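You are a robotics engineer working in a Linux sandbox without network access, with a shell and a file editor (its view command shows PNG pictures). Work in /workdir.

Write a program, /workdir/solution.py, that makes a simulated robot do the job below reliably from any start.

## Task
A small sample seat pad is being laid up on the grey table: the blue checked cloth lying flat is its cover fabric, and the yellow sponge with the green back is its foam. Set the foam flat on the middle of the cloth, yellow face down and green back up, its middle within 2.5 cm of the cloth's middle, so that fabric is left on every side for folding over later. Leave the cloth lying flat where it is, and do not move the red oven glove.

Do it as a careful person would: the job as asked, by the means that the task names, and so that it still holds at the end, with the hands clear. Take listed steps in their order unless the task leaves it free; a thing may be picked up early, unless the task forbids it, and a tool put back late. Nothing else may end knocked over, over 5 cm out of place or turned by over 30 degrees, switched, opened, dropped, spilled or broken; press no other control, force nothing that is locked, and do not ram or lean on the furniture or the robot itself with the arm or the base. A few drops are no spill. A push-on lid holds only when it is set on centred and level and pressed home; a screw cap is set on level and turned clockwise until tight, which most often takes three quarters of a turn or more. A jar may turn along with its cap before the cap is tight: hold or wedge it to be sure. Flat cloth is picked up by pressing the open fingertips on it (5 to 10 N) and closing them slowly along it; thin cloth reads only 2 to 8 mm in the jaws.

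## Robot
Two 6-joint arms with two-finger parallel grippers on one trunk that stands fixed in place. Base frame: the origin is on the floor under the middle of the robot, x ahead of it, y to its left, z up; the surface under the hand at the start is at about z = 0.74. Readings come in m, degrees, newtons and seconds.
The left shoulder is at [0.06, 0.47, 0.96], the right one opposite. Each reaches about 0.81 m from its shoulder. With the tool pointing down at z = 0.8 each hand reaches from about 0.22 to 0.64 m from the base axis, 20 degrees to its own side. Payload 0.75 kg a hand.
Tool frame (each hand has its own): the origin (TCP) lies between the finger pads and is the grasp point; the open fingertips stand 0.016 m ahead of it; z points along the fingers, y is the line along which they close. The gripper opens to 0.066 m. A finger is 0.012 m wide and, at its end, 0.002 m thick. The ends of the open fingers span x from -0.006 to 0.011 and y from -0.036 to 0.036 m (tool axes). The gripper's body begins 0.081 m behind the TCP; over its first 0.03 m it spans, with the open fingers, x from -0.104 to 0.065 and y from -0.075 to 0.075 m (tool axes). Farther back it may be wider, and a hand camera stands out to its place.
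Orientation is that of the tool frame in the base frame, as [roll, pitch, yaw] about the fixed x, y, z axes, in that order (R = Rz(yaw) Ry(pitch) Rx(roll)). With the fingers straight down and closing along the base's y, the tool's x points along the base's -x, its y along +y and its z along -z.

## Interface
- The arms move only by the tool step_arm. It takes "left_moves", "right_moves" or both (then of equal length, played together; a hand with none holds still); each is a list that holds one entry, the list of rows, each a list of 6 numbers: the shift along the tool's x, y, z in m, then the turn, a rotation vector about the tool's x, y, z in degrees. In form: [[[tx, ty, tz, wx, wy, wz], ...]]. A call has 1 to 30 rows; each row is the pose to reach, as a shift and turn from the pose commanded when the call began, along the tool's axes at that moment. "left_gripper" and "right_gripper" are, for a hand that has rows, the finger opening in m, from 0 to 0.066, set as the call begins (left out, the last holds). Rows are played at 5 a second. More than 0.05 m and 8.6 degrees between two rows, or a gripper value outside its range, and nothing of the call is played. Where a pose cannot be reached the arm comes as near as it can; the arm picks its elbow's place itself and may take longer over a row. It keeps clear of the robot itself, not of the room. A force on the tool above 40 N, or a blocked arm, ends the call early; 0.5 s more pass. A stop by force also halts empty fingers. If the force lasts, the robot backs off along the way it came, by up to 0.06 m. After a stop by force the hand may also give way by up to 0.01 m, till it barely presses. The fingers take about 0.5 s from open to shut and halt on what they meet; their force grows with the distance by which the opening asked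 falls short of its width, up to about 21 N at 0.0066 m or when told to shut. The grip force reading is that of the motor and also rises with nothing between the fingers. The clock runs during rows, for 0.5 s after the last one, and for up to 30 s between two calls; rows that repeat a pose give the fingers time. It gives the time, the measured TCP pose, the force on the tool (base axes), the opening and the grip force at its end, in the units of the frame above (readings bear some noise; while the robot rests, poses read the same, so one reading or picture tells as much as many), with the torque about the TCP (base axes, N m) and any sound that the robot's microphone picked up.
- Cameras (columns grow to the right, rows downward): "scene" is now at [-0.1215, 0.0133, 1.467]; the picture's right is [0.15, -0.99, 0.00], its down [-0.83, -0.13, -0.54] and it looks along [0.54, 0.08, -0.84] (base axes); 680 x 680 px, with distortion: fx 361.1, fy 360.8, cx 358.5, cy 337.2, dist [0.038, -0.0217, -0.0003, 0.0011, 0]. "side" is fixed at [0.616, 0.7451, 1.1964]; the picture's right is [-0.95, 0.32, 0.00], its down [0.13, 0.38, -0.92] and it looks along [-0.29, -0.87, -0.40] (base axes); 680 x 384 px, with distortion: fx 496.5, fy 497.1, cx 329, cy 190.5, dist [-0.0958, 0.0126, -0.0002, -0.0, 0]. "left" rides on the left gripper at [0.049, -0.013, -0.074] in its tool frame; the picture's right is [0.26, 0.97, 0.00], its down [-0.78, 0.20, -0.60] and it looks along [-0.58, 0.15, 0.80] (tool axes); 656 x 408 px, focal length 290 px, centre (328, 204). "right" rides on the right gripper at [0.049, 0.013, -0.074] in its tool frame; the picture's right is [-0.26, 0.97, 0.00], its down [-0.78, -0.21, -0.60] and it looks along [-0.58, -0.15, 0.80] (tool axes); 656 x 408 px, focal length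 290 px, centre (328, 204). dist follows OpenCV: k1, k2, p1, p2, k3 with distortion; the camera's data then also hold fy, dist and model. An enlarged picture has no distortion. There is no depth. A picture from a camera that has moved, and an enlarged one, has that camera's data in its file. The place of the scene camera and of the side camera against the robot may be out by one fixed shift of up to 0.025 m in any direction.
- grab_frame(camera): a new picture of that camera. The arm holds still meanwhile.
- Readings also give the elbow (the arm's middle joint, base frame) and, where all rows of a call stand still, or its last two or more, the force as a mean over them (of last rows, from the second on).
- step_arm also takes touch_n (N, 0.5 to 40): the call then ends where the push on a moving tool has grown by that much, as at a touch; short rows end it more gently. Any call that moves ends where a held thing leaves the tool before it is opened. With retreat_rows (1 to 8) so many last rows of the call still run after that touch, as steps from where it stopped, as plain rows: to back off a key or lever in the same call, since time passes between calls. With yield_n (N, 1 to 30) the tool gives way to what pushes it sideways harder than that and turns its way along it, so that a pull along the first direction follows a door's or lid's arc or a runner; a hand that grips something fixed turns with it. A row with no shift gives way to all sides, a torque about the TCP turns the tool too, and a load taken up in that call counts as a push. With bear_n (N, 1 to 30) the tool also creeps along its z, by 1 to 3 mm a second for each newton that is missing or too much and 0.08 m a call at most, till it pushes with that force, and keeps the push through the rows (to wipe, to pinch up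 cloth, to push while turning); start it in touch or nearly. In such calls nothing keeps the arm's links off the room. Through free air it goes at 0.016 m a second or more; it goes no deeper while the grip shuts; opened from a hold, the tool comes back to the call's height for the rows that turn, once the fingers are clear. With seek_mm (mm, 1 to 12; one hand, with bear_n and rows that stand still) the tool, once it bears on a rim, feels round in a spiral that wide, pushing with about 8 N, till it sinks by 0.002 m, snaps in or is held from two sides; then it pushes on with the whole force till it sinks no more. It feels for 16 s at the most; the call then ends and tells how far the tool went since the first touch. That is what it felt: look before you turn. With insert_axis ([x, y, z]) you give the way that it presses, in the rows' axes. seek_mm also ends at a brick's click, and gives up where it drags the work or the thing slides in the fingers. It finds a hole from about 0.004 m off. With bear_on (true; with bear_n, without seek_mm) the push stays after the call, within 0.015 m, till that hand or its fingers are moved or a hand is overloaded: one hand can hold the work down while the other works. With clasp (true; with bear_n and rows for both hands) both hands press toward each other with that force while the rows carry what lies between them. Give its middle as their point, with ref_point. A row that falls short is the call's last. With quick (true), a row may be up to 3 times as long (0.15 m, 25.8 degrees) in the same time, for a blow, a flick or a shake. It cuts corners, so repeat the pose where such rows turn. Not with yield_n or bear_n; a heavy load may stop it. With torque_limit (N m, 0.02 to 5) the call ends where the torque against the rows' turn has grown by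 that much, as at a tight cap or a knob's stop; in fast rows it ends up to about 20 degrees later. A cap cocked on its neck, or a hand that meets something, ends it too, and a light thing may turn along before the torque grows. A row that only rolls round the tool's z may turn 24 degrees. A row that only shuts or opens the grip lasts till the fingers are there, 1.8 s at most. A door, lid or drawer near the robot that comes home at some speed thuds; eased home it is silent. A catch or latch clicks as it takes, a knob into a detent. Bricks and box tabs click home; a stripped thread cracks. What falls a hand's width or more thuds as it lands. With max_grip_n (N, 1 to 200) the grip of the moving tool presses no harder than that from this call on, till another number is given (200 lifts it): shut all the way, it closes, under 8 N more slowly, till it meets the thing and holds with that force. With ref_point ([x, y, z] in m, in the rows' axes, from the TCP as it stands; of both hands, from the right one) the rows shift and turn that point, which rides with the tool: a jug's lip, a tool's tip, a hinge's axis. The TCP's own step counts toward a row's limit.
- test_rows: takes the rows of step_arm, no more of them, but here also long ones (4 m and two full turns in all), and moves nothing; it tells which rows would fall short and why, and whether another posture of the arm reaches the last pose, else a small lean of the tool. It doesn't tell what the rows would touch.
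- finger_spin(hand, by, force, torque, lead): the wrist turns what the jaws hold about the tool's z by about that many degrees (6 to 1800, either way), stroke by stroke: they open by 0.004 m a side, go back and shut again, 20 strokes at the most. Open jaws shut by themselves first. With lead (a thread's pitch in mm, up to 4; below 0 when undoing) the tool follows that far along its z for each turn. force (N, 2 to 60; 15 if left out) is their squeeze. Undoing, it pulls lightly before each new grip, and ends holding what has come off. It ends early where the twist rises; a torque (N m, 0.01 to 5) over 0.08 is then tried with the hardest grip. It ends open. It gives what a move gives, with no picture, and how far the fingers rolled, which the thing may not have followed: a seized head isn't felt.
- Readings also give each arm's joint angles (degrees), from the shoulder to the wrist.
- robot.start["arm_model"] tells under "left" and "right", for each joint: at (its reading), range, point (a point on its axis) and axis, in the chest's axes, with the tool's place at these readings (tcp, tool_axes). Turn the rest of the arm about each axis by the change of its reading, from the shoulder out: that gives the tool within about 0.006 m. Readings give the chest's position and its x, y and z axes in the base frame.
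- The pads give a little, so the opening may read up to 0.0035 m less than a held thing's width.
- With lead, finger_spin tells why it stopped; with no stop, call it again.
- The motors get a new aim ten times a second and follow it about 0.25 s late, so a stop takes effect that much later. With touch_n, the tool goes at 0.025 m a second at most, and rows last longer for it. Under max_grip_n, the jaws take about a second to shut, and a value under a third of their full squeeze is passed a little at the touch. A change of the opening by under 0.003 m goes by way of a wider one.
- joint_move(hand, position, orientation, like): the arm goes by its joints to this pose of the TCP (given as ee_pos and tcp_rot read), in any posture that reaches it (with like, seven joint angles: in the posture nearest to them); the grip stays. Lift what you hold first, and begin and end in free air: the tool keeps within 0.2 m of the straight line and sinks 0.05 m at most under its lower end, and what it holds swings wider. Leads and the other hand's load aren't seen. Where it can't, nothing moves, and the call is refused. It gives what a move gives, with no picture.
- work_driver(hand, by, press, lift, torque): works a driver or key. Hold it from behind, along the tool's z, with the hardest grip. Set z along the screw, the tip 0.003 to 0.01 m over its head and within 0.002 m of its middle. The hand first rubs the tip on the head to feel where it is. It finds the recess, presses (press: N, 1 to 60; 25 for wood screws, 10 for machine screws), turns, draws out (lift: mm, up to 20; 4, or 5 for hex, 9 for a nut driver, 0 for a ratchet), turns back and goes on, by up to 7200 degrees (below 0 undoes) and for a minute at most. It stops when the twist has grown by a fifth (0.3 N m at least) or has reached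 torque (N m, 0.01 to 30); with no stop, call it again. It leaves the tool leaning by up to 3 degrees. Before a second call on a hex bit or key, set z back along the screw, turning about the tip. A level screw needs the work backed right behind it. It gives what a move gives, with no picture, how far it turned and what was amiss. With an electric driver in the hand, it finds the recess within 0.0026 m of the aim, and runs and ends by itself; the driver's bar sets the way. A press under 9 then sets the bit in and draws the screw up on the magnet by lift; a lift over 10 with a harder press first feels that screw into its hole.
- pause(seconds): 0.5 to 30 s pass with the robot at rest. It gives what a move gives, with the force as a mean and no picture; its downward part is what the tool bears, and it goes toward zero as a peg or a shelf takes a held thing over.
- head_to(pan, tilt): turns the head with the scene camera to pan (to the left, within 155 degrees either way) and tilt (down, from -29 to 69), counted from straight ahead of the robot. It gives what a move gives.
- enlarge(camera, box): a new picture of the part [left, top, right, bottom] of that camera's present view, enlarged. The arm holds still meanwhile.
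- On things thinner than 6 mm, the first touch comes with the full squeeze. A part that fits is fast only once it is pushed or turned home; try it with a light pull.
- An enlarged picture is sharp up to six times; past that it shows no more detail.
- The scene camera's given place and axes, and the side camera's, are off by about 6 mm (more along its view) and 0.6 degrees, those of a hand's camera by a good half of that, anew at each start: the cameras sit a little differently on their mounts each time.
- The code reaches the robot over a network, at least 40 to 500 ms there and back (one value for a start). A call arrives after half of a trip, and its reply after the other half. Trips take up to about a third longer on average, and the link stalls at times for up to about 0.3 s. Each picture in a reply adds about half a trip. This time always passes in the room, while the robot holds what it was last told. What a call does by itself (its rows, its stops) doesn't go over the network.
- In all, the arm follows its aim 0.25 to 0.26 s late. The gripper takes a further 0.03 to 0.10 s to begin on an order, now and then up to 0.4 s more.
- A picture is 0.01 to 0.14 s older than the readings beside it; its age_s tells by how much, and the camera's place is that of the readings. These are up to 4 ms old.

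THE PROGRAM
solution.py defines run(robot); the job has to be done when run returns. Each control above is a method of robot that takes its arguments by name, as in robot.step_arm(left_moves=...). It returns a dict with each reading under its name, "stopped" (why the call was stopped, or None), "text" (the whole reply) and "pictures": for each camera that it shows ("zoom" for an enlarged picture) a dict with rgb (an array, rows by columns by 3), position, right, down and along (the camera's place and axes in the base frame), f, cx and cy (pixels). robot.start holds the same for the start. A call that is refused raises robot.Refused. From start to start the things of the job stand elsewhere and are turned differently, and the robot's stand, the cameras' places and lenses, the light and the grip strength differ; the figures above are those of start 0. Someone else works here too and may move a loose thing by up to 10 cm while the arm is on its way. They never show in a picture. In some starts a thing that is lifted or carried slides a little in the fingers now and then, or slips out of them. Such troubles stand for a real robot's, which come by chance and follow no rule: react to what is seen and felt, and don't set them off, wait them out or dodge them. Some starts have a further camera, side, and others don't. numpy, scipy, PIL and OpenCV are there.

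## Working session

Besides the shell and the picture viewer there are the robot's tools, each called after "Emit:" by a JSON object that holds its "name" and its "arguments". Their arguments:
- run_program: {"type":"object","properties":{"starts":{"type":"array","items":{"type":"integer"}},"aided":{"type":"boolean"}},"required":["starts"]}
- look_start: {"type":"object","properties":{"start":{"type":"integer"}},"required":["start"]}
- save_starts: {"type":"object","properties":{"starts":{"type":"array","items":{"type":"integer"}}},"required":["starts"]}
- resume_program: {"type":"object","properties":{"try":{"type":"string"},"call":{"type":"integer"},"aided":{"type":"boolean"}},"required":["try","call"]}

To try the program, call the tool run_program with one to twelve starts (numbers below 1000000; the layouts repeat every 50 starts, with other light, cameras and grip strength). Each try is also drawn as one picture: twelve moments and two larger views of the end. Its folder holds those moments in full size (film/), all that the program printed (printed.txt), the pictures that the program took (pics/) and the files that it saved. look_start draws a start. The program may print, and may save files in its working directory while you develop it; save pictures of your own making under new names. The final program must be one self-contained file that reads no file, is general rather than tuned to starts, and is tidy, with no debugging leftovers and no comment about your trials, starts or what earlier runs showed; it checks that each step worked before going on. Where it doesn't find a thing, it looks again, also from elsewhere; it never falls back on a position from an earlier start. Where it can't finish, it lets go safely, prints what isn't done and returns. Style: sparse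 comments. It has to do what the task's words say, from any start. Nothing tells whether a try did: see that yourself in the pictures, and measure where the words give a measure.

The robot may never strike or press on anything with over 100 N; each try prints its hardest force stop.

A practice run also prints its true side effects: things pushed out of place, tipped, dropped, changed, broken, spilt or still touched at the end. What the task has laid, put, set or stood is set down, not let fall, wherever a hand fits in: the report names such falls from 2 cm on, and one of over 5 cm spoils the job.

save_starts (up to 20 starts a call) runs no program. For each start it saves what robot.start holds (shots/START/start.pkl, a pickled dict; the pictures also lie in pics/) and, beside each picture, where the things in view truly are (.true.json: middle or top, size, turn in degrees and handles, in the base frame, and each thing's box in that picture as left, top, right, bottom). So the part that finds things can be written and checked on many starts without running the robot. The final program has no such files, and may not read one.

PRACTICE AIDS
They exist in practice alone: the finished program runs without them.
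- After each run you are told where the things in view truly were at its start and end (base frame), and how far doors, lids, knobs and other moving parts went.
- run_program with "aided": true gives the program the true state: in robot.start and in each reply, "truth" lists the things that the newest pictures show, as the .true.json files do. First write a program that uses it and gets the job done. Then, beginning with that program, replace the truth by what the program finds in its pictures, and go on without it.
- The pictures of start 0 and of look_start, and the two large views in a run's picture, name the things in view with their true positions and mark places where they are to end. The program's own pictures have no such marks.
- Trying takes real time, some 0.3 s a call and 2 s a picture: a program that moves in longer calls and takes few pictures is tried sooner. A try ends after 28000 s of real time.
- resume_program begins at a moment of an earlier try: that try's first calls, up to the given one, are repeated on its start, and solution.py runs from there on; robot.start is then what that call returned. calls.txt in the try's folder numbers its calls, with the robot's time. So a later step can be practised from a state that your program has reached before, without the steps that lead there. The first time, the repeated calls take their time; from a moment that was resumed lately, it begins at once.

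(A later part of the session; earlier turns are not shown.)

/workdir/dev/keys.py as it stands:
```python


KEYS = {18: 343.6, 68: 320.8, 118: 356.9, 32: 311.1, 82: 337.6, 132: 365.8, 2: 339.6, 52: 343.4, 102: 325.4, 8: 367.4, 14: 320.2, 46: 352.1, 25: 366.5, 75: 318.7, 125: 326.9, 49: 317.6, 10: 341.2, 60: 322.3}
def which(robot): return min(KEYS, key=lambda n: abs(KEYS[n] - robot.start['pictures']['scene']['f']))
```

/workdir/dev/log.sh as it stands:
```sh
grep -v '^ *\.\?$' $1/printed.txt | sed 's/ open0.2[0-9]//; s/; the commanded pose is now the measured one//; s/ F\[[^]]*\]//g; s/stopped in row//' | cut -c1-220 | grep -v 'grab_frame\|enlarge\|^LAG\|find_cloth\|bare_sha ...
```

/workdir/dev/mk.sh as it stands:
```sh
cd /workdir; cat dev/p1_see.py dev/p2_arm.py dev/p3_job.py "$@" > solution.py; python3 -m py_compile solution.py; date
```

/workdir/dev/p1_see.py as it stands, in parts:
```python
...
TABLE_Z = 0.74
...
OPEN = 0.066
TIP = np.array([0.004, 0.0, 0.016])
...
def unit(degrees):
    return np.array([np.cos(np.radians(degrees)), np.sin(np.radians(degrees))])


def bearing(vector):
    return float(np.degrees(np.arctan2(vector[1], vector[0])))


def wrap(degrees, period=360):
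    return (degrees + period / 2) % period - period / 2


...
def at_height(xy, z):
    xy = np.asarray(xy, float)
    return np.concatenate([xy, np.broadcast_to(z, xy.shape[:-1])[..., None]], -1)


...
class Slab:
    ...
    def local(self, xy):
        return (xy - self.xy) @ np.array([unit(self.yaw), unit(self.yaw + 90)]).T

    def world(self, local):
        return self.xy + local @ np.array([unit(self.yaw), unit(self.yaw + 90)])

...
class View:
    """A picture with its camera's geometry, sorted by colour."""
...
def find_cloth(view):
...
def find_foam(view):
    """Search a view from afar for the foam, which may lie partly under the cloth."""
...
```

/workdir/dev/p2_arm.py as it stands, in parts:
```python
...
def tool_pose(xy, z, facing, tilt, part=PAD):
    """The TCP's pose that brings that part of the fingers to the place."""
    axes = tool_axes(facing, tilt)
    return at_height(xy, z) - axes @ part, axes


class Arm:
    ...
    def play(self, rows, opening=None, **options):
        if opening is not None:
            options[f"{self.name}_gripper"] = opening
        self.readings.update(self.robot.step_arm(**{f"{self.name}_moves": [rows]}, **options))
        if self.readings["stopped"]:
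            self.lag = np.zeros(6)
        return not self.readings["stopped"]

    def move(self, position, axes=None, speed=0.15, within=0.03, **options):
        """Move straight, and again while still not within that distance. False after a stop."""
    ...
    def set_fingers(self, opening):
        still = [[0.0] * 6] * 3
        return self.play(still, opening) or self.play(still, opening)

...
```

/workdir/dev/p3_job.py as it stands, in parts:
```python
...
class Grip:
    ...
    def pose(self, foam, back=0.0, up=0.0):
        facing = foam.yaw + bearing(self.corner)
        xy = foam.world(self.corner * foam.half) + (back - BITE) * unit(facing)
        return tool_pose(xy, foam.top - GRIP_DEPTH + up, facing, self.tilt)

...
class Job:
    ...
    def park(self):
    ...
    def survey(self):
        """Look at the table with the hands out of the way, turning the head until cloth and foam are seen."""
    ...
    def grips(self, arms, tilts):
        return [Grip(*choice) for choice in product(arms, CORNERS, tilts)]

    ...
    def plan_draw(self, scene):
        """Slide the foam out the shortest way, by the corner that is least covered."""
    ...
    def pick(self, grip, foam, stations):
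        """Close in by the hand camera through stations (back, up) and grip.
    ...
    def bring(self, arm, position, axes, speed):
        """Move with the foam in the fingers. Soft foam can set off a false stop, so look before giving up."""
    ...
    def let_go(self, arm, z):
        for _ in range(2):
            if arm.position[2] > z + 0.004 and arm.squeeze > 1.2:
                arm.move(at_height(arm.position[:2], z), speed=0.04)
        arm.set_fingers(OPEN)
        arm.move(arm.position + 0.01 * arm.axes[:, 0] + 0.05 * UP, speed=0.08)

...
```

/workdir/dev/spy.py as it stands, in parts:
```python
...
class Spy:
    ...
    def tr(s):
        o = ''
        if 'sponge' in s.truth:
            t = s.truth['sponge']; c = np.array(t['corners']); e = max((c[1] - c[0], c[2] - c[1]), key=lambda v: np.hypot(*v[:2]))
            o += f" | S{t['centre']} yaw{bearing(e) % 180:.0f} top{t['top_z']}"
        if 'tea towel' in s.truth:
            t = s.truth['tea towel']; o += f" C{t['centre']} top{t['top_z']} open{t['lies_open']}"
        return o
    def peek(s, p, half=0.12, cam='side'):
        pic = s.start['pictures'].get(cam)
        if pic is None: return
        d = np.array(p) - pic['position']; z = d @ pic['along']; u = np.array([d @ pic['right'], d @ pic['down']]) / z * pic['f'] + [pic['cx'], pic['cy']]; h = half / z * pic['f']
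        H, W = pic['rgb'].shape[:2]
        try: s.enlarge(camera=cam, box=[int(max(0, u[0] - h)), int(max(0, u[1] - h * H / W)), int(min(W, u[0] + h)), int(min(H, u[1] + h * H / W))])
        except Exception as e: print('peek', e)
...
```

View /workdir/dev/m.jpg

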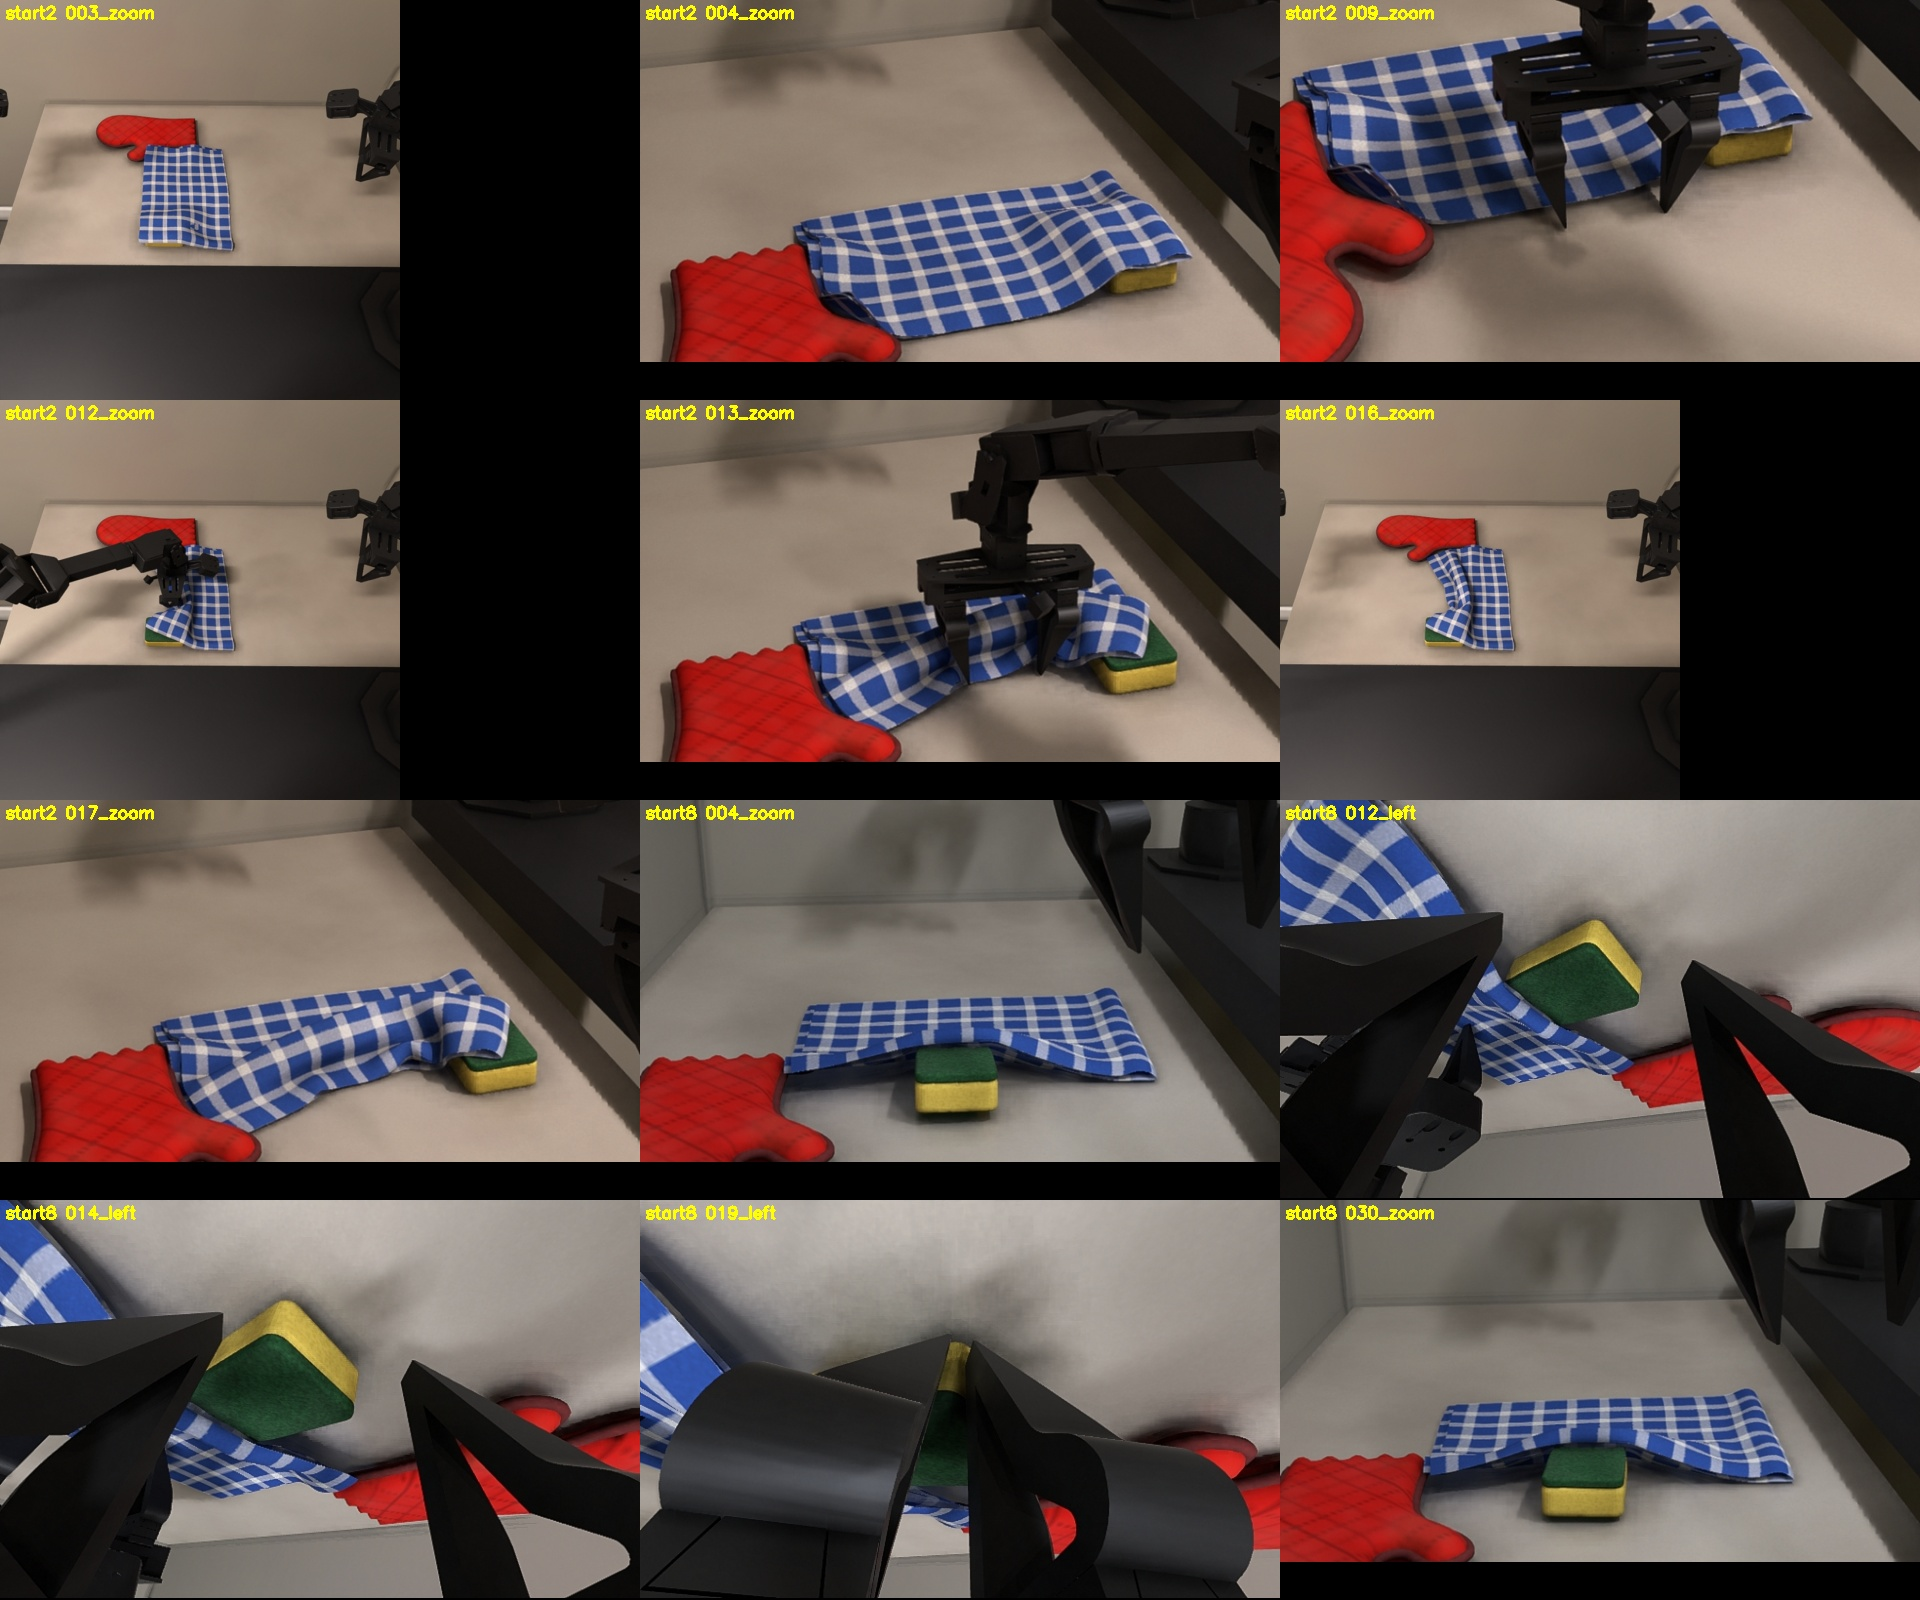

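View /workdir/dev/hard.jpg

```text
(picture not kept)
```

```bash
cd /workdir; python3 - <<'E'
import pickle,glob
K={}
for p in glob.glob('shots/*/start.pkl'):
    d=pickle.load(open(p,'rb'))['pictures']['scene']; K[int(p.split('/')[1])]=(round(d['f'],1),round(d['cx'],1))
open('dev/keys.py','w').write(f"\n\nKEYS = {dict(sorted(K.items()))}\ndef which(robot):\n    p = robot.start['pictures']['scene']\n    return next((n for n, k in KEYS.items() if abs(k[0] - p['f']) + abs(k[1] - p['cx']) < .25), None)\n")
E
cat > dev/e10.py <<'E'


def run(robot):
    n = which(robot)
    robot = Spy(robot)
    job = Job(robot); job.park()
    L, R = job.arms
    job.readings.update(robot.head_to(pan=0, tilt=55))
    def look(tag):
        v = View(robot.enlarge(camera='scene', box=[190, 190, 550, 490])['pictures']['zoom']); robot.peek([.42, -.03, .78], .3)
        t = robot.truth['tea towel']; print('RES', tag, robot.tr(), t.get('corners') or t); return v
    v = look('start'); cloth = find_cloth(v); foam = find_foam(v)
    still = [[0.0] * 6]
    def tip(xy, z, facing): return tool_pose(xy, TABLE_Z + z, facing, 0, TIP)
    def press(arm, xy, facing, force=6, opening=OPEN, z=0.016):
        arm.move(*tip(xy, 0.1, facing), speed=0.2, opening=opening); arm.move(*tip(xy, z, facing), speed=0.08)
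        arm.play(still * 12, bear_n=force); robot.peek(arm.position, .2)
    def pinch(arm, xy, facing, inward):
        press(arm, xy, facing)
        d = at_height(inward, 0) @ arm.read_axes
        arm.play([list(np.r_[d * min(k / 5, 1), 0, 0, 0]) for k in range(1, 11)], 0.0, bear_n=6, max_grip_n=30); arm.look(); robot.peek(arm.position, .2)
        print('RES pinch', arm.opening, arm.squeeze)
    def draw():
        sc = job.survey(); plan = job.plan_draw(sc)
        if plan is None: return
        g = plan.grip; arm = g.arm
        f = job.pick(g, sc.foam, [(0.05, 0.09), (0.04, 0.03), (0.03, 0.002)])
        if f is None: return
        d = plan.goal.xy - sc.foam.xy; D = np.linalg.norm(d); c0 = np.array(robot.truth['tea towel']['centre'])
        look('gripped')
        for s in (0.03, 0.06, D):
            job.bring(arm, *g.pose(replace(f, xy=f.xy + d / D * min(s, D)), up=0.002), 0.04); look(f'pull{s:.3f}')
            if np.linalg.norm(robot.truth['tea towel']['centre'] - c0) > 0.018:
                job.bring(arm, *g.pose(f), 0.04); look('back'); break
            if s >= D: break
        job.let_go(arm, g.pose(f)[0][2])
    if n in (6, 10, 28, 16, 49):
        draw()
    if n in (46, 52, 25):
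        xy = cloth.world([-0.02 if n == 46 else -0.06 if n == 52 else 0, -0.09]); press(R, xy, cloth.yaw - 90)
        D = {46: .04, 52: .065, 25: .13}[n]
        R.move(R.position + at_height(D * unit(cloth.yaw - 90), 0), speed=0.04, bear_n=6, within=1); look('dragged')
        if n != 25: draw()
    if n in (68, 75):
        f = cloth.yaw + (180 if n == 68 else 90); A = R if n == 68 else L
        xy0 = cloth.world([-cloth.half[0] + 0.02, 0] if n == 68 else [0, cloth.half[1] - 0.02]); pinch(A, xy0, f, [0, 0])
        for dx, z in ((0.03, 0.06), (0.08, 0.12)):
            A.move(*tip(xy0 - dx * unit(f), z, f), speed=0.08); look(f'up{dx}')
        for dx, z in ((0.03, 0.06), (0, 0.02)):
            A.move(*tip(xy0 - dx * unit(f), z, f), speed=0.08)
        A.set_fingers(OPEN)
    if n in (8, 14):
        xy = cloth.world(np.clip(cloth.local(foam.xy + [0, -0.16]), -cloth.half + .04, cloth.half - .04))
        press(R, xy, -90, 20)
        g = [g for g in job.grips([L], (15,)) if abs(wrap(foam.yaw + bearing(g.corner) - 135)) < 20][0]
        globals()['SQUEEZE'] = 0.0; globals()['BITE'] = 0.027
        f = job.pick(g, foam, [(0.04, 0.09), (0.02, 0.04)])
        for dx, dy, dz, yaw in ((0, 0.02, 0, 0), (0, 0.02, 0.03, 0), (0.03, 0.02, 0, -25), (-0.03, 0.02, 0, 25), (0, 0.04, 0, 0), (0, 0.07, 0, 0)) if f else ():
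            job.bring(L, *g.pose(replace(f, xy=f.xy + [dx, dy], yaw=f.yaw + yaw), up=dz), 0.03); look(f'pull{dx, dy, dz} {L.squeeze}')
        L.set_fingers(OPEN)
    job.park(); look('end')
    print(' ' * 2600 + '.')
E
sh dev/mk.sh dev/spy.py dev/spy2.py dev/keys.py dev/e10.py
```

```text
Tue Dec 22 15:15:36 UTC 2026
```

Emit:
{"name": "run_program", "arguments": {"starts": [6,10,28,16,49,46,52,25,68,75,8,14], "aided": true}}

```text
start 6: the program ran to its end; ended at 42 s after 38 calls; force stops 0; side effects: none; picture: runs/015_start6/film.png
truly, at the start (base frame, m): sponge middle [0.326, 0.012, 0.756]; staff table top [0.43, -0.175, 0.74], turned 90.0 degrees; oven glove middle [0.568, 0.126, 0.754], turned 90.0 degrees; tea towel middle [0.37, -0.099, 0.748], its own corners [[0.536, -0.211, 0.741], [0.533, -0.207, 0.743], [0.527, -0.209, 0.744], [0.522, -0.208, 0.746]], 25% lying open
truly, at the end (base frame, m): sponge middle [0.327, 0.104, 0.756]; staff table top [0.43, -0.175, 0.74], turned 90.0 degrees; tea towel middle [0.369, -0.098, 0.743], its own corners [[0.536, -0.211, 0.741], [0.533, -0.208, 0.743], [0.527, -0.209, 0.744], [0.522, -0.209, 0.746]], 26% lying open; oven glove middle [0.568, 0.126, 0.754], turned 90.0 degrees
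                                                                                                                                                                                                                                                                                                                                                                                                                                                                                                                                                                                                                                                                                                                                                                                                                                                                                                                                                                                                                                                                                                                                                                                                                                                                                                                                                                                                                                                                                                                                                                                                                                                                                                                                                                                                                                                                                                                                                                                                                                                                                                                                                                                                                                                                                                                                                                                                                                                                                                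                                                                                                  .

start 10: the program ran to its end; ended at 40 s after 34 calls; force stops 0; side effects: none; picture: runs/015_start10/film.png
truly, at the start (base frame, m): sponge middle [0.404, -0.01, 0.756]; staff table top [0.43, -0.175, 0.74], turned 90.0 degrees; tea towel middle [0.371, -0.099, 0.749], its own corners [[0.538, -0.208, 0.741], [0.536, -0.204, 0.743], [0.53, -0.205, 0.744], [0.525, -0.205, 0.746]], 25% lying open; oven glove middle [0.568, 0.059, 0.754], turned 90.0 degrees
truly, at the end (base frame, m): sponge middle [0.418, -0.014, 0.756]; staff table top [0.43, -0.175, 0.74], turned 90.0 degrees; tea towel middle [0.377, -0.086, 0.749], its own corners [[0.534, -0.203, 0.741], [0.533, -0.199, 0.743], [0.526, -0.2, 0.744], [0.521, -0.199, 0.746]], 23% lying open
                                                                                                                                                                                                                                                                                                                                                                                                                                                                                                                                                                                                                                                                                                                                                                                                                                                                                                                                                                                                                                                                                                                                                                                                                                                                                                                                                                                                                                                                                                                                                         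                                                                                                                                                                                                                                                                                                                                                                                                                                                                                                                                                                                                                                                                                                                                                                                                                                                                                                                                                                                                                                         .

start 28: the program ran to its end; ended at 17 s after 17 calls; force stops 0; side effects: none; picture: runs/015_start28/film.png
truly, at the start (base frame, m): sponge middle [0.446, 0.0, 0.756]; staff table top [0.48, -0.175, 0.74], turned 90.0 degrees; tea towel middle [0.421, -0.099, 0.749], its own corners [[0.588, -0.209, 0.741], [0.586, -0.204, 0.743], [0.58, -0.206, 0.744], [0.575, -0.206, 0.746]], 25% lying open; oven glove middle [0.618, 0.057, 0.754], turned 90.0 degrees
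truly, at the end (base frame, m): sponge middle [0.446, 0.0, 0.756]; staff table top [0.48, -0.175, 0.74], turned 90.0 degrees; tea towel middle [0.421, -0.099, 0.749], its own corners [[0.588, -0.209, 0.741], [0.586, -0.204, 0.743], [0.58, -0.206, 0.744], [0.575, -0.206, 0.746]], 25% lying open
                                                                                                                                                                                                                                                                                                                                                                                                                                                                                                                                                                                                                                                                                                                                                                                                                                                                                                                                                                                                                                                                                                                                                                                                                                                                                                                                                                                                                                                                                                                                                                                                                                                                                                                                                                                                                                                                                                                                                                                                                                                                                                                                                                                      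                                                                                                                                                                                                                                                                                                                                                                                                            .

start 16: the program ran to its end; ended at 28 s after 34 calls; force stops 0; side effects: none; picture: runs/015_start16/film.png
truly, at the start (base frame, m): sponge middle [0.361, 0.159, 0.758]; staff table top [0.53, -0.075, 0.74], turned 90.0 degrees; tea towel middle [0.47, -0.001, 0.743], its own corners [[0.637, -0.115, 0.741], [0.635, -0.111, 0.743], [0.628, -0.112, 0.744], [0.624, -0.112, 0.746]], 26% lying open; oven glove middle [0.668, 0.249, 0.754], turned 90.0 degrees
truly, at the end (base frame, m): sponge middle [0.364, 0.164, 0.758]; staff table top [0.53, -0.075, 0.74], turned 90.0 degrees; oven glove middle [0.668, 0.249, 0.754], turned 90.0 degrees
                                                                                                                                                                                                                                                                                                                                                                                                                                                                                                                                                                                                                                                                                                                                                                                                                                                                                                                                                                                                                                                                                                                                                                                                                                                                                                                                                           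                                                                                                                                                                                                                                                                                                                                                                                                                                                                                                                                                                                                                                                                                                                                                                                                                                                                                                                                                                                                                                                                                                                                                                                                                                       .

start 49: the program ran to its end; ended at 29 s after 34 calls; force stops 0; side effects: none; picture: runs/015_start49/film.png
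truly, at the start (base frame, m): sponge middle [0.332, -0.008, 0.758]; staff table top [0.48, -0.225, 0.74], turned 90.0 degrees; tea towel middle [0.417, -0.148, 0.746], its own corners [[0.583, -0.263, 0.741], [0.581, -0.259, 0.743], [0.575, -0.259, 0.744], [0.57, -0.258, 0.746]], 26% lying open; oven glove middle [0.56, 0.129, 0.754], turned 90.0 degrees
truly, at the end (base frame, m): sponge middle [0.335, 0.015, 0.756]; staff table top [0.48, -0.225, 0.74], turned 90.0 degrees; tea towel middle [0.404, -0.126, 0.745], its own corners [[0.557, -0.256, 0.741], [0.555, -0.252, 0.743], [0.549, -0.251, 0.744], [0.545, -0.25, 0.746]], 25% lying open; oven glove middle [0.56, 0.129, 0.754], turned 90.0 degrees
                                                                                                                                                                                                                                                                                                                                                                                                                                                                                                                                                                                                                                                                                                                                                                                                                                                                                                                                                                                                                                                                                                                                                                                                                                                                                                                                                                                                                                                                                                                                                                                                                                                                                                                                           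                                                                                                                                                                                                                                                                                                                                                                                                                                                                                                                                                                                                                                                                                                                                                                                                                                                       .

start 46: the program ran to its end; ended at 6 s after 6 calls; force stops 0; side effects: none; picture: runs/015_start46/film.png
truly, at the start (base frame, m): sponge middle [0.395, -0.017, 0.756]; staff table top [0.48, -0.175, 0.74], turned 90.0 degrees; tea towel middle [0.419, -0.099, 0.751], its own corners [[0.585, -0.206, 0.741], [0.583, -0.201, 0.743], [0.577, -0.203, 0.744], [0.572, -0.203, 0.746]], 24% lying open; oven glove middle [0.618, 0.007, 0.754], turned 90.0 degrees
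truly, at the end (base frame, m): sponge middle [0.395, -0.017, 0.756]; staff table top [0.48, -0.175, 0.74], turned 90.0 degrees; tea towel middle [0.419, -0.099, 0.751], its own corners [[0.585, -0.206, 0.741], [0.583, -0.201, 0.743], [0.577, -0.203, 0.744], [0.572, -0.203, 0.746]], 24% lying open
                                                                                                                                                                                                                                                                                                                                                                                                                                                                                                                                                                                                                                                                                                                                                                                                                                                                                                                                                                                                                                                                                                                                                                                                                                                                                                                                                                                                                                                                                                                                                                                                                                                                                                                                                                                                                                                                                                                                                                                                                                                                                                                                                                                  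                                                                                                                                                                                                                                                                                                                                                                                                                .

start 52: the program ran to its end; ended at 5 s after 6 calls; force stops 0; side effects: none; picture: runs/015_start52/film.png
truly, at the start (base frame, m): sponge middle [0.298, 0.003, 0.756]; staff table top [0.48, -0.125, 0.74], turned 90.0 degrees; tea towel middle [0.418, -0.051, 0.751], its own corners [[0.585, -0.16, 0.741], [0.583, -0.156, 0.743], [0.577, -0.158, 0.744], [0.572, -0.157, 0.746]], 25% lying open; oven glove middle [0.618, 0.064, 0.754], turned 90.0 degrees
truly, at the end (base frame, m): sponge middle [0.298, 0.003, 0.756]; staff table top [0.48, -0.125, 0.74], turned 90.0 degrees; tea towel middle [0.418, -0.051, 0.751], its own corners [[0.585, -0.16, 0.741], [0.583, -0.156, 0.743], [0.577, -0.158, 0.744], [0.572, -0.157, 0.746]], 25% lying open
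                                                                                                                                                                                                                                                                                                                                                                                                                                                                                                                                                                                                                                                                                                                                                                                                                                                                                                                                                                                                                                                                                                                                                                                                                                                                                                                                                                                                                                                                                                                                                                                                                                                                                                                                                                                                                                                                                                                                                                                                                                                                                                                                                                                                                                                                                                                                                                                                                                                                                                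                                                                                                  .

start 25: the program ran to its end; ended at 25 s after 19 calls; force stops 0; side effects: none; picture: runs/015_start25/film.png
truly, at the start (base frame, m): staff table top [0.428, 0.18, 0.74], turned 135.0 degrees; tea towel middle [0.332, 0.192, 0.752], its own corners [[0.526, 0.23, 0.741], [0.521, 0.232, 0.743], [0.517, 0.226, 0.744], [0.514, 0.223, 0.746]], 25% lying open; oven glove middle [0.356, 0.448, 0.754], turned 135.0 degrees
truly, at the end (base frame, m): staff table top [0.428, 0.18, 0.74], turned 135.0 degrees; oven glove middle [0.356, 0.448, 0.754], turned 135.0 degrees; tea towel middle [0.332, 0.192, 0.752], its own corners [[0.526, 0.23, 0.741], [0.521, 0.232, 0.743], [0.517, 0.226, 0.744], [0.514, 0.223, 0.746]], 25% lying open
                                                                                                                                                                                                                                                                                                                                                                                                                                                                                                                                                                                                                                                                                                                                                                                                                                                                                                                                                                                                                                                                                                                                                                                                                                                                                                                                                                                                                                                                                                                                                                             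                                                                                                                                                                                                                                                                                                                                                                                                                                                                                                                                                                                                                                                                                                                                                                                                                                                                                                                                                                                                                     .

start 68: the program ran to its end; ended at 35 s after 25 calls; force stops 0; side effects: none; picture: runs/015_start68/film.png
truly, at the start (base frame, m): staff table top [0.48, -0.175, 0.74], turned 90.0 degrees; tea towel middle [0.416, -0.103, 0.753], its own corners [[0.58, -0.214, 0.741], [0.578, -0.209, 0.743], [0.572, -0.211, 0.745], [0.567, -0.211, 0.747]], 24% lying open; oven glove middle [0.618, -0.003, 0.754], turned 90.0 degrees
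truly, at the end (base frame, m): staff table top [0.48, -0.175, 0.74], turned 90.0 degrees; tea towel middle [0.401, -0.11, 0.755], its own corners [[0.561, -0.218, 0.741], [0.559, -0.214, 0.743], [0.549, -0.218, 0.744], [0.53, -0.221, 0.746]], 21% lying open
                                                                                                                                                                                                                                                                                                                                                                                                                                                                                                                                                                                                                                                                                                                                                                                                                                                                                                                                                                                                                                                                                                                                                                                                                                                                                                                                                                                                                                                                                                                                                                                                                                                                                                                                                                                                                                                                                                                                                                                                                                                                                                                                                                                                                          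                                                                                                                                                                                                                                                                                                                                                                        .

start 75: the program ran to its end; ended at 34 s after 25 calls; force stops 0; side effects: none; picture: runs/015_start75/film.png
truly, at the start (base frame, m): staff table top [0.428, 0.18, 0.74], turned 135.0 degrees; oven glove middle [0.356, 0.448, 0.754], turned 135.0 degrees; tea towel middle [0.332, 0.192, 0.752], its own corners [[0.526, 0.23, 0.741], [0.521, 0.232, 0.743], [0.517, 0.226, 0.744], [0.514, 0.223, 0.746]], 25% lying open
truly, at the end (base frame, m): staff table top [0.428, 0.18, 0.74], turned 135.0 degrees; oven glove middle [0.356, 0.448, 0.754], turned 135.0 degrees; tea towel middle [0.336, 0.186, 0.758], its own corners [[0.526, 0.233, 0.741], [0.521, 0.235, 0.743], [0.499, 0.24, 0.76], [0.493, 0.237, 0.758]], 22% lying open
                                                                                                                                                                                                                                                                                                                                                                                                                                                                                                                                                                                                                                                                                                                                                                                                                                                                                                                                                                                                                                                                                                                                                                                                                                                                                                        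                                                                                                                                                                                                                                                                                                                                                                                                                                                                                                                                                                                                                                                                                                                                                                                                                                                                                                                                                                                                                                                                                                                                                                                                                                                                                          .

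start 8: the program ran to its end; ended at 51 s after 48 calls; force stops 0; side effects: none; picture: runs/015_start8/film.png
truly, at the start (base frame, m): sponge middle [0.435, 0.046, 0.761]; staff table top [0.48, -0.175, 0.74], turned 90.0 degrees; tea towel middle [0.42, -0.094, 0.747], its own corners [[0.585, -0.211, 0.741], [0.583, -0.206, 0.743], [0.581, -0.2, 0.744], [0.574, -0.198, 0.746]], 25% lying open; oven glove middle [0.618, 0.135, 0.754], turned 90.0 degrees
truly, at the end (base frame, m): sponge middle [0.41, 0.065, 0.758]; staff table top [0.48, -0.175, 0.74], turned 90.0 degrees; tea towel middle [0.416, -0.074, 0.746], its own corners [[0.592, -0.16, 0.741], [0.59, -0.156, 0.743], [0.587, -0.149, 0.744], [0.58, -0.148, 0.746]], 25% lying open
                                                                                                                                                                                                                                                                                                                                                                                                                                                                                                                                                                                                                                                                                                                                                                                                                                                                                                                                                                                                                                                                                                                                                                                                                                                                                                                                                                                                                                                                                                                                                                                                                                                                     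                                                                                                                                                                                                                                                                                                                                                                                                                                                                                                                                                                                                                                                                                                                                                                                                                                                                                                                             .

start 14: the program ran to its end; ended at 51 s after 47 calls; force stops 0; side effects: none; picture: runs/015_start14/film.png
truly, at the start (base frame, m): sponge middle [0.314, 0.132, 0.76]; staff table top [0.53, -0.075, 0.74], turned 90.0 degrees; tea towel middle [0.466, 0.002, 0.748], its own corners [[0.633, -0.106, 0.741], [0.631, -0.102, 0.746], [0.625, -0.105, 0.751], [0.62, -0.105, 0.752]], 26% lying open
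truly, at the end (base frame, m): sponge middle [0.304, 0.14, 0.761]; staff table top [0.53, -0.075, 0.74], turned 90.0 degrees
                                                                                                                                                                                                                                                                                                                                                                                                                                                                                                                                                                                                                                                                                                                                                                                                                                                                                                                                                                                                                                                                                                                                                                                                                                                                                                                                                                                                                                                                                                                                                                                                                                                                                                                                                                                                                                                                                                                                                                                                                                                                                                                                                                                                                                                                                                                                                               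                                                                                                                                                                                                                                   .
```

```bash
cd /workdir; for s in 6 10 28 16 49 25 68 75 8 14; do echo == $s; grep 'RES\|PLAN\|pick \|SURVEY' runs/015_start$s/printed.txt | sed 's/, /,/g' | cut -c1-135; done; sh dev/log.sh runs/015_start28 | tail -22; sh dev/log.sh runs/015_start25 | tail -22; grep -o '\(46\|52\): ([^)]*)' dev/keys.py; cat runs/015_start46/pics/000_scene.json | head -c 600
```

```text
== 6
RES start  | S[0.326,0.012,0.756] yaw90 top0.772 C[0.37,-0.099,0.748] top0.782 open0.25 [[0.219,0.022,0.741],[0.205,-0.206,0.741],[0.53
SURVEY cloth [ 0.3461 -0.0791] 0.6 rel [-42.4 102.9] bare 0.47 true [-44. 111.   8.]  | S[0.326,0.012,0.756] yaw90 top0.772 C[0.37,-0.0
PLAN plan_draw ('left',136,15,array([0.3028,0.1138]),0,10) cpu 0.1
>> pick (Job Grip <[0.3037 0.0238] yaw90.9 top0.7720> list)
  = pick <[0.3263 0.01  ] yaw91.1 top0.7691>
RES gripped  | S[0.328,0.014,0.757] yaw91 top0.775 C[0.37,-0.099,0.748] top0.785 open0.25 [[0.219,0.022,0.741],[0.205,-0.206,0.741],[0.
RES pull0.030  | S[0.324,0.045,0.757] yaw89 top0.775 C[0.369,-0.099,0.746] top0.78 open0.25 [[0.214,0.022,0.741],[0.205,-0.206,0.741],[
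RES pull0.060  | S[0.326,0.076,0.758] yaw89 top0.777 C[0.369,-0.098,0.743] top0.769 open0.26 [[0.209,0.021,0.741],[0.205,-0.207,0.741],
RES pull0.090  | S[0.325,0.105,0.757] yaw88 top0.776 C[0.369,-0.098,0.743] top0.769 open0.26 [[0.209,0.021,0.741],[0.205,-0.207,0.741],
RES end  | S[0.327,0.104,0.756] yaw87 top0.772 C[0.369,-0.098,0.743] top0.769 open0.26 [[0.209,0.021,0.741],[0.205,-0.207,0.741],[0.536
== 10
RES start  | S[0.404,-0.01,0.756] yaw90 top0.772 C[0.371,-0.099,0.749] top0.781 open0.25 [[0.213,0.021,0.741],[0.208,-0.207,0.742],[0.5
SURVEY cloth [ 0.3509 -0.1106] -0.6 rel [33.9 83. ] bare 0.26 true [33. 89.  7.]  | S[0.404,-0.01,0.756] yaw90 top0.772 C[0.371,-0.099,
PLAN plan_draw ('left',134,15,array([0.386 ,0.0825]),0,29) cpu 0.1
>> pick (Job Grip <[ 0.3848 -0.0275] yaw89.3 top0.7720> list)
  = pick <[ 0.4063 -0.0056] yaw88.2 top0.7654>
RES gripped  | S[0.415,-0.018,0.756] yaw91 top0.773 C[0.381,-0.099,0.749] top0.787 open0.24 [[0.209,-0.192,0.741],[0.539,-0.211,0.741],
RES pull0.030  | S[0.413,0.012,0.756] yaw91 top0.773 C[0.378,-0.079,0.749] top0.784 open0.24 [[0.206,-0.17,0.742],[0.533,-0.2,0.741],[0
RES back  | S[0.418,-0.015,0.758] yaw96 top0.776 C[0.378,-0.085,0.749] top0.795 open0.23 [[0.205,-0.17,0.741],[0.534,-0.203,0.741],[0.5
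RES end  | S[0.418,-0.014,0.756] yaw95 top0.772 C[0.377,-0.086,0.749] top0.787 open0.23 [[0.205,-0.173,0.741],[0.534,-0.203,0.741],[0.5
== 28
RES start  | S[0.446,0.0,0.756] yaw90 top0.772 C[0.421,-0.099,0.749] top0.781 open0.25 [[0.263,0.022,0.741],[0.257,-0.206,0.742],[0.588
SURVEY cloth [ 0.4162 -0.0753] -0.8 rel [19.4 92.1] bare 0.33 true [25. 99.  7.]  | S[0.446,0.0,0.756] yaw90 top0.772 C[0.421,-0.099,0.
PLAN plan_draw ('left',134,15,array([0.437 ,0.1168]),0,19) cpu 0.0
>> pick (Job Grip <[0.4356 0.0168] yaw89.4 top0.7720> list)
  = pick None
RES end  | S[0.446,0.0,0.756] yaw90 top0.772 C[0.421,-0.099,0.749] top0.781 open0.25 [[0.263,0.022,0.741],[0.257,-0.206,0.742],[0.588,-
== 16
RES start  | S[0.361,0.159,0.758] yaw91 top0.776 C[0.47,-0.001,0.743] top0.756 open0.26 [[0.306,0.115,0.741],[0.306,-0.112,0.742],[0.63
SURVEY cloth [0.4581 0.0015] -0.1 rel [-110.3  153. ] bare 1.0 true [-109.  160.   15.]  | S[0.361,0.159,0.758] yaw91 top0.776 C[0.47,-
PLAN plan_draw ('left',137,0,array([0.3478,0.1945]),0,4) cpu 0.1
>> pick (Job Grip <[0.3477 0.1545] yaw91.8 top0.7720> list)
  = pick <[0.3574 0.1559] yaw86.2 top0.7689>
RES gripped  | S[0.361,0.159,0.757] yaw92 top0.776 C[0.469,-0.001,0.743] top0.756 open0.26 [[0.306,0.118,0.741],[0.305,-0.11,0.742],[0.
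RES pull0.030  | S[0.361,0.189,0.759] yaw91 top0.778 C[0.456,0.019,0.743] top0.756 open0.26 [[0.282,-0.075,0.742],[0.611,-0.111,0.741],
RES back  | S[0.363,0.163,0.757] yaw90 top0.775 C[0.459,0.01,0.743] top0.756 open0.25 [[0.289,-0.09,0.742],[0.619,-0.111,0.741],[0.624,
RES end  | S[0.364,0.164,0.758] yaw84 top0.775 C[0.459,0.008,0.743] top0.756 open0.26 [[0.292,-0.096,0.742],[0.621,-0.111,0.741],[0.624
== 49
RES start  | S[0.332,-0.008,0.758] yaw90 top0.776 C[0.417,-0.148,0.746] top0.777 open0.26 [[0.26,-0.03,0.757],[0.252,-0.256,0.742],[0.5
SURVEY cloth [ 0.3968 -0.1339] -0.4 rel [-83.9 132.4] bare 0.82 true [-85. 140.  12.]  | S[0.332,-0.008,0.758] yaw90 top0.776 C[0.417,-
PLAN plan_draw ('left',134,0,array([0.3133,0.0584]),0,6) cpu 0.1
>> pick (Job Grip <[ 0.3129 -0.0015] yaw88.6 top0.7720> list)
  = pick <[ 0.3357 -0.0005] yaw88.9 top0.7763>
RES gripped  | S[0.336,-0.007,0.757] yaw93 top0.775 C[0.417,-0.146,0.746] top0.779 open0.26 [[0.262,-0.025,0.757],[0.25,-0.252,0.742],[
RES pull0.030  | S[0.331,0.024,0.757] yaw92 top0.775 C[0.403,-0.124,0.746] top0.779 open0.26 [[0.228,-0.215,0.742],[0.556,-0.256,0.741]
RES back  | S[0.334,-0.006,0.759] yaw93 top0.778 C[0.404,-0.128,0.746] top0.793 open0.24 [[0.228,-0.215,0.742],[0.556,-0.256,0.741],[0.
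RES end  | S[0.335,0.015,0.756] yaw83 top0.772 C[0.404,-0.126,0.745] top0.78 open0.25 [[0.228,-0.215,0.742],[0.557,-0.256,0.741],[0.574
== 25
RES start  C[0.332,0.192,0.752] top0.779 open0.25 [[0.14,0.171,0.741],[0.292,0.002,0.742],[0.526,0.23,0.741],[0.36,0.381,0.741]]
RES dragged  C[0.332,0.192,0.752] top0.779 open0.25 [[0.14,0.171,0.741],[0.292,0.002,0.742],[0.526,0.23,0.741],[0.36,0.381,0.741]]
RES end  C[0.332,0.192,0.752] top0.779 open0.25 [[0.14,0.171,0.741],[0.292,0.002,0.742],[0.526,0.23,0.741],[0.36,0.381,0.741]]
== 68
RES start  C[0.416,-0.103,0.753] top0.789 open0.24 [[0.253,0.007,0.741],[0.268,-0.21,0.757],[0.58,-0.214,0.741],[0.56,-0.001,0.788]]
RES pinch 0.0092 32.5
RES up0.03  C[0.412,-0.112,0.765] top0.84 open0.19 [[0.292,-0.043,0.756],[0.306,-0.184,0.782],[0.562,-0.22,0.741],[0.54,-0.001,0.769]]
RES up0.08  | S[0.403,-0.122,0.791] yaw65 top0.842 C[0.436,-0.106,0.798] top0.906 open0.15 [[0.345,-0.041,0.811],[0.33,-0.16,0.844],[0.
RES end  | S[0.403,-0.122,0.791] yaw65 top0.842 C[0.401,-0.11,0.755] top0.806 open0.21 [[0.273,-0.018,0.741],[0.293,-0.189,0.751],[0.56
== 75
RES start  C[0.332,0.192,0.752] top0.779 open0.25 [[0.14,0.171,0.741],[0.292,0.002,0.742],[0.526,0.23,0.741],[0.36,0.381,0.741]]
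RES pinch 0.0001 26.3
RES up0.03  | S[0.313,0.214,0.756] yaw123 top0.772 C[0.342,0.189,0.763] top0.855 open0.21 [[0.202,0.225,0.751],[0.28,0.013,0.742],[0.52
RES up0.08  | S[0.313,0.214,0.756] yaw123 top0.772 C[0.346,0.18,0.777] top0.909 open0.19 [[0.245,0.099,0.77],[0.283,0.013,0.742],[0.525
RES end  | S[0.313,0.215,0.756] yaw123 top0.772 C[0.336,0.186,0.758] top0.815 open0.22 [[0.19,0.219,0.741],[0.281,0.012,0.742],[0.526,0
== 8
RES start  | S[0.435,0.046,0.761] yaw91 top0.781 C[0.42,-0.094,0.747] top0.786 open0.25 [[0.261,0.026,0.741],[0.254,-0.202,0.743],[0.58
>> pick (Job Grip <[0.4033 0.0555] yaw84.3 top0.7720> list)
  = pick <[0.4295 0.0525] yaw90.4 top0.7747>
RES pull(0,0.02,0) 32.4  | S[0.442,0.061,0.757] yaw88 top0.777 C[0.424,-0.089,0.747] top0.78 open0.26 [[0.264,0.03,0.741],[0.258,-0.198
RES pull(0,0.02,0.03) 33.0  | S[0.443,0.069,0.771] yaw86 top0.801 C[0.424,-0.086,0.747] top0.779 open0.26 [[0.265,0.031,0.741],[0.26,-0
RES pull(0.03,0.02,0) 32.8  | S[0.47,0.058,0.76] yaw66 top0.783 C[0.427,-0.085,0.747] top0.789 open0.25 [[0.279,0.037,0.741],[0.259,-0.
RES pull(-0.03,0.02,0) 33.2  | S[0.424,0.073,0.758] yaw102 top0.78 C[0.423,-0.08,0.747] top0.778 open0.25 [[0.269,0.032,0.741],[0.263,-
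RES pull(0,0.04,0) 33.4  | S[0.441,0.079,0.757] yaw79 top0.776 C[0.423,-0.077,0.746] top0.78 open0.25 [[0.266,0.031,0.741],[0.265,-0.19
RES pull(0,0.07,0) 32.5  | S[0.437,0.097,0.758] yaw76 top0.781 C[0.42,-0.068,0.746] top0.781 open0.25 [[0.266,0.03,0.741],[0.271,-0.198
RES end  | S[0.41,0.065,0.758] yaw103 top0.775 C[0.416,-0.074,0.746] top0.787 open0.25 [[0.254,0.024,0.741],[0.267,-0.204,0.742],[0.592
== 14
RES start  | S[0.314,0.132,0.76] yaw91 top0.781 C[0.466,0.002,0.748] top0.79 open0.26 [[0.308,0.113,0.772],[0.303,-0.108,0.741],[0.633,
>> pick (Job Grip <[0.3172 0.1292] yaw90.0 top0.7720> list)
  = pick <[0.3206 0.1362] yaw95.6 top0.7750>
RES pull(0,0.02,0) 17.8  | S[0.318,0.143,0.757] yaw95 top0.778 C[0.465,0.004,0.747] top0.791 open0.25 [[0.312,0.125,0.769],[0.302,-0.09
RES pull(0,0.02,0.03) 17.5  | S[0.316,0.15,0.77] yaw94 top0.798 C[0.465,0.005,0.747] top0.791 open0.25 [[0.311,0.126,0.778],[0.301,-0.0
RES pull(0.03,0.02,0) 16.7  | S[0.344,0.147,0.756] yaw73 top0.774 C[0.465,0.005,0.747] top0.791 open0.25 [[0.3,-0.092,0.755],[0.628,-0.
RES pull(-0.03,0.02,0) 16.6  | S[0.296,0.145,0.757] yaw105 top0.776 C[0.458,0.01,0.748] top0.792 open0.25 [[0.296,0.126,0.77],[0.299,-0
RES pull(0,0.04,0) 17.1  | S[0.312,0.156,0.756] yaw89 top0.773 C[0.458,0.01,0.747] top0.792 open0.25 [[0.303,0.133,0.768],[0.297,-0.09,
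RES pull(0,0.07,0) 6.3  | S[0.323,0.159,0.757] yaw73 top0.775 C[0.458,0.012,0.747] top0.792 open0.25 [[0.294,-0.085,0.754],[0.621,-0.10
RES end  | S[0.304,0.14,0.761] yaw94 top0.781 C[0.457,0.011,0.747] top0.793 open0.25 [[0.3,0.119,0.773],[0.293,-0.093,0.742],[0.621,-0.
SURVEY cloth [ 0.4162 -0.0753] -0.8 rel [19.4 92.1] bare 0.33 true [25. 99.  7.]  | S[0.446, 0.0, 0.756] yaw90 top0.772 C[0.421, -0.099, 0.749] top0.781
  #7 test_rows every row is in reach | S[0.446,0.0,0.756] yaw90 top0.772 C[0.421,-0.099,0.749] top0.781 
PLAN plan_draw ('left', 134, 15, array([0.437 , 0.1168]), 0, 19) cpu 0.0
>> pick (Job Grip <[0.4356 0.0168] yaw89.4 top0.7720> list)
  #8 t8.9 l n10 p[0.387,0.089,0.8509] r[179.2,13.9,134.5] w0.0659 g0.0 | S[0.446,0.0,0.756] yaw90 top0.772 C[0.421,-0.099,0.749] top0.781 
     move err mm [ 3.3  3.9 -5.9]
  = camera_shift [ 0.0019 -0.0023  0.0028]
  = fit_foam (<[0.4406 0.0194] yaw87.8 top0.7719> rv[-0.6  0.5  0. ])
     pad at [0.0691 0.058 ] height 0.0722
  #10 t10.9 l n5 p[0.3966,0.0802,0.7972] r[179.7,15.0,132.6] w0.0659 g0.1 | S[0.446,0.0,0.756] yaw90 top0.772 C[0.421,-0.099,0.749] top0.781 
     move err mm [-0.9 -1.7  0.5]
  = fit_foam (<[0.4433 0.0188] yaw87.6 top0.7708> rv[-0.7  0.9  0. ])
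     pad at [0.061  0.0508] height 0.0195
  #12 t12.2 l n3 p[0.4071,0.0745,0.7677] r[179.0,15.1,132.2] w0.0659 g0.0 | S[0.446,0.0,0.756] yaw90 top0.772 C[0.421,-0.099,0.749] top0.781 
     move err mm [0.  0.5 0. ]
  = fit_foam (<[0.4456 0.0346] yaw87.6 top0.7708> rv[-0.6  1.3  0. ])
     pad at [0.04   0.0417] height -0.0100
  = pick None
  #14 t14.1 l n5 p[0.4076,0.0759,0.8575] r[179.2,14.9,132.7] w0.0659 g0.0 | S[0.446,0.0,0.756] yaw90 top0.772 C[0.421,-0.099,0.749] top0.781 
     move err mm [ 0.5  1.4 -2.5]
  #15 t16.6 l n10 p[0.3297,0.3783,0.9831] r[178.8,1.0,109.8] w0.0659 g0.1 | S[0.446,0.0,0.756] yaw90 top0.772 C[0.421,-0.099,0.749] top0.781 
RES end  | S[0.446, 0.0, 0.756] yaw90 top0.772 C[0.421, -0.099, 0.749] top0.781 [[0.263, 0.022, 0.741], [0.257, -0.206, 0.742], [0.588, -0.209, 0.741], [0.568, 0.012, 0.752]]
  #1 t3.0 l n12 p[0.3294,0.3801,0.9768] r[-179.2,-0.4,110.1] w0.0661 g0.0 r n12 p[0.3294,-0.3787,0.9787] r[179.4,0.8,-110.1] w0.0661 g0.1 C[0.332,0.192,0.752] top0.779 
  #2 head_to C[0.332,0.192,0.752] top0.779 
RES start  C[0.332, 0.192, 0.752] top0.779 [[0.14, 0.171, 0.741], [0.292, 0.002, 0.742], [0.526, 0.23, 0.741], [0.36, 0.381, 0.741]]
  #5 t7.9 r n14 p[0.387,0.0238,0.8723] r[179.7,-0.8,-57.0] w0.0661 g0.1 C[0.332,0.192,0.752] top0.779 
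  #6 t8.9 r n4 p[0.3843,0.0231,0.8562] r[178.1,-1.3,-56.6] w0.0661 g0.0 C[0.332,0.192,0.752] top0.779 
  #7 t9.9 r n4 p[0.3833,0.0235,0.8439] r[177.6,-1.5,-56.4] w0.0661 g0.2 C[0.332,0.192,0.752] top0.779 
     move err mm [-14.5 -95.6 -12.1]
  #8 t11.0 r n9 p[0.3826,0.0227,0.8321] r[176.9,-1.8,-56.3] w0.0661 g0.1 C[0.332,0.192,0.752] top0.779 
  #9 t12.0 r n9 p[0.381,0.0244,0.8329] r[177.0,-1.7,-55.5] w0.0661 g0.1 C[0.332,0.192,0.752] top0.779 
  #10 t13.0 r n9 p[0.3819,0.027,0.8357] r[177.8,-1.4,-55.5] w0.0661 g0.0 C[0.332,0.192,0.752] top0.779 
     move err mm [-15.9 -92.1  63.7]
  #11 t16.0 r n12 p[0.377,0.0198,0.7773] r[175.5,-2.4,-55.3] w0.0661 g0.0 C[0.332,0.192,0.752] top0.779 
  #13 t20.4 r n18 p[0.4682,-0.0578,0.7574] r[179.0,-0.3,-54.0] w0.0661 g0.1 C[0.332,0.192,0.752] top0.779 
     move err mm [ -1.6  13.5 -19.9]
RES dragged  C[0.332, 0.192, 0.752] top0.779 [[0.14, 0.171, 0.741], [0.292, 0.002, 0.742], [0.526, 0.23, 0.741], [0.36, 0.381, 0.741]]
  #16 t22.3 r n5 p[0.4704,-0.0671,0.8354] r[176.4,-1.0,-55.3] w0.0661 g0.0 C[0.332,0.192,0.752] top0.779 
     move err mm [  2.2  -9.3 -24.6]
  #17 t25.1 r n11 p[0.3279,-0.3782,0.9823] r[-179.2,1.7,-109.9] w0.0661 g0.1 C[0.332,0.192,0.752] top0.779 
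RES end  C[0.332, 0.192, 0.752] top0.779 [[0.14, 0.171, 0.741], [0.292, 0.002, 0.742], [0.526, 0.23, 0.741], [0.36, 0.381, 0.741]]
46: (352.1, 358.5)
52: (343.4, 358.5)
{"position": [-0.1253, -0.0263, 1.4663], "right": [-0.3069, -0.9517, 0.0], "down": [-0.8039, 0.2593, -0.5353], "along": [0.5095, -0.1643, -0.8446], "f": 352.1, "cx": 358.5, "cy": 337.2, "fy": 351.7, "dist": [0.038, -0.0217, -0.0003, 0.0011, 0], "model": "radial", "age_s": 0.018}
```

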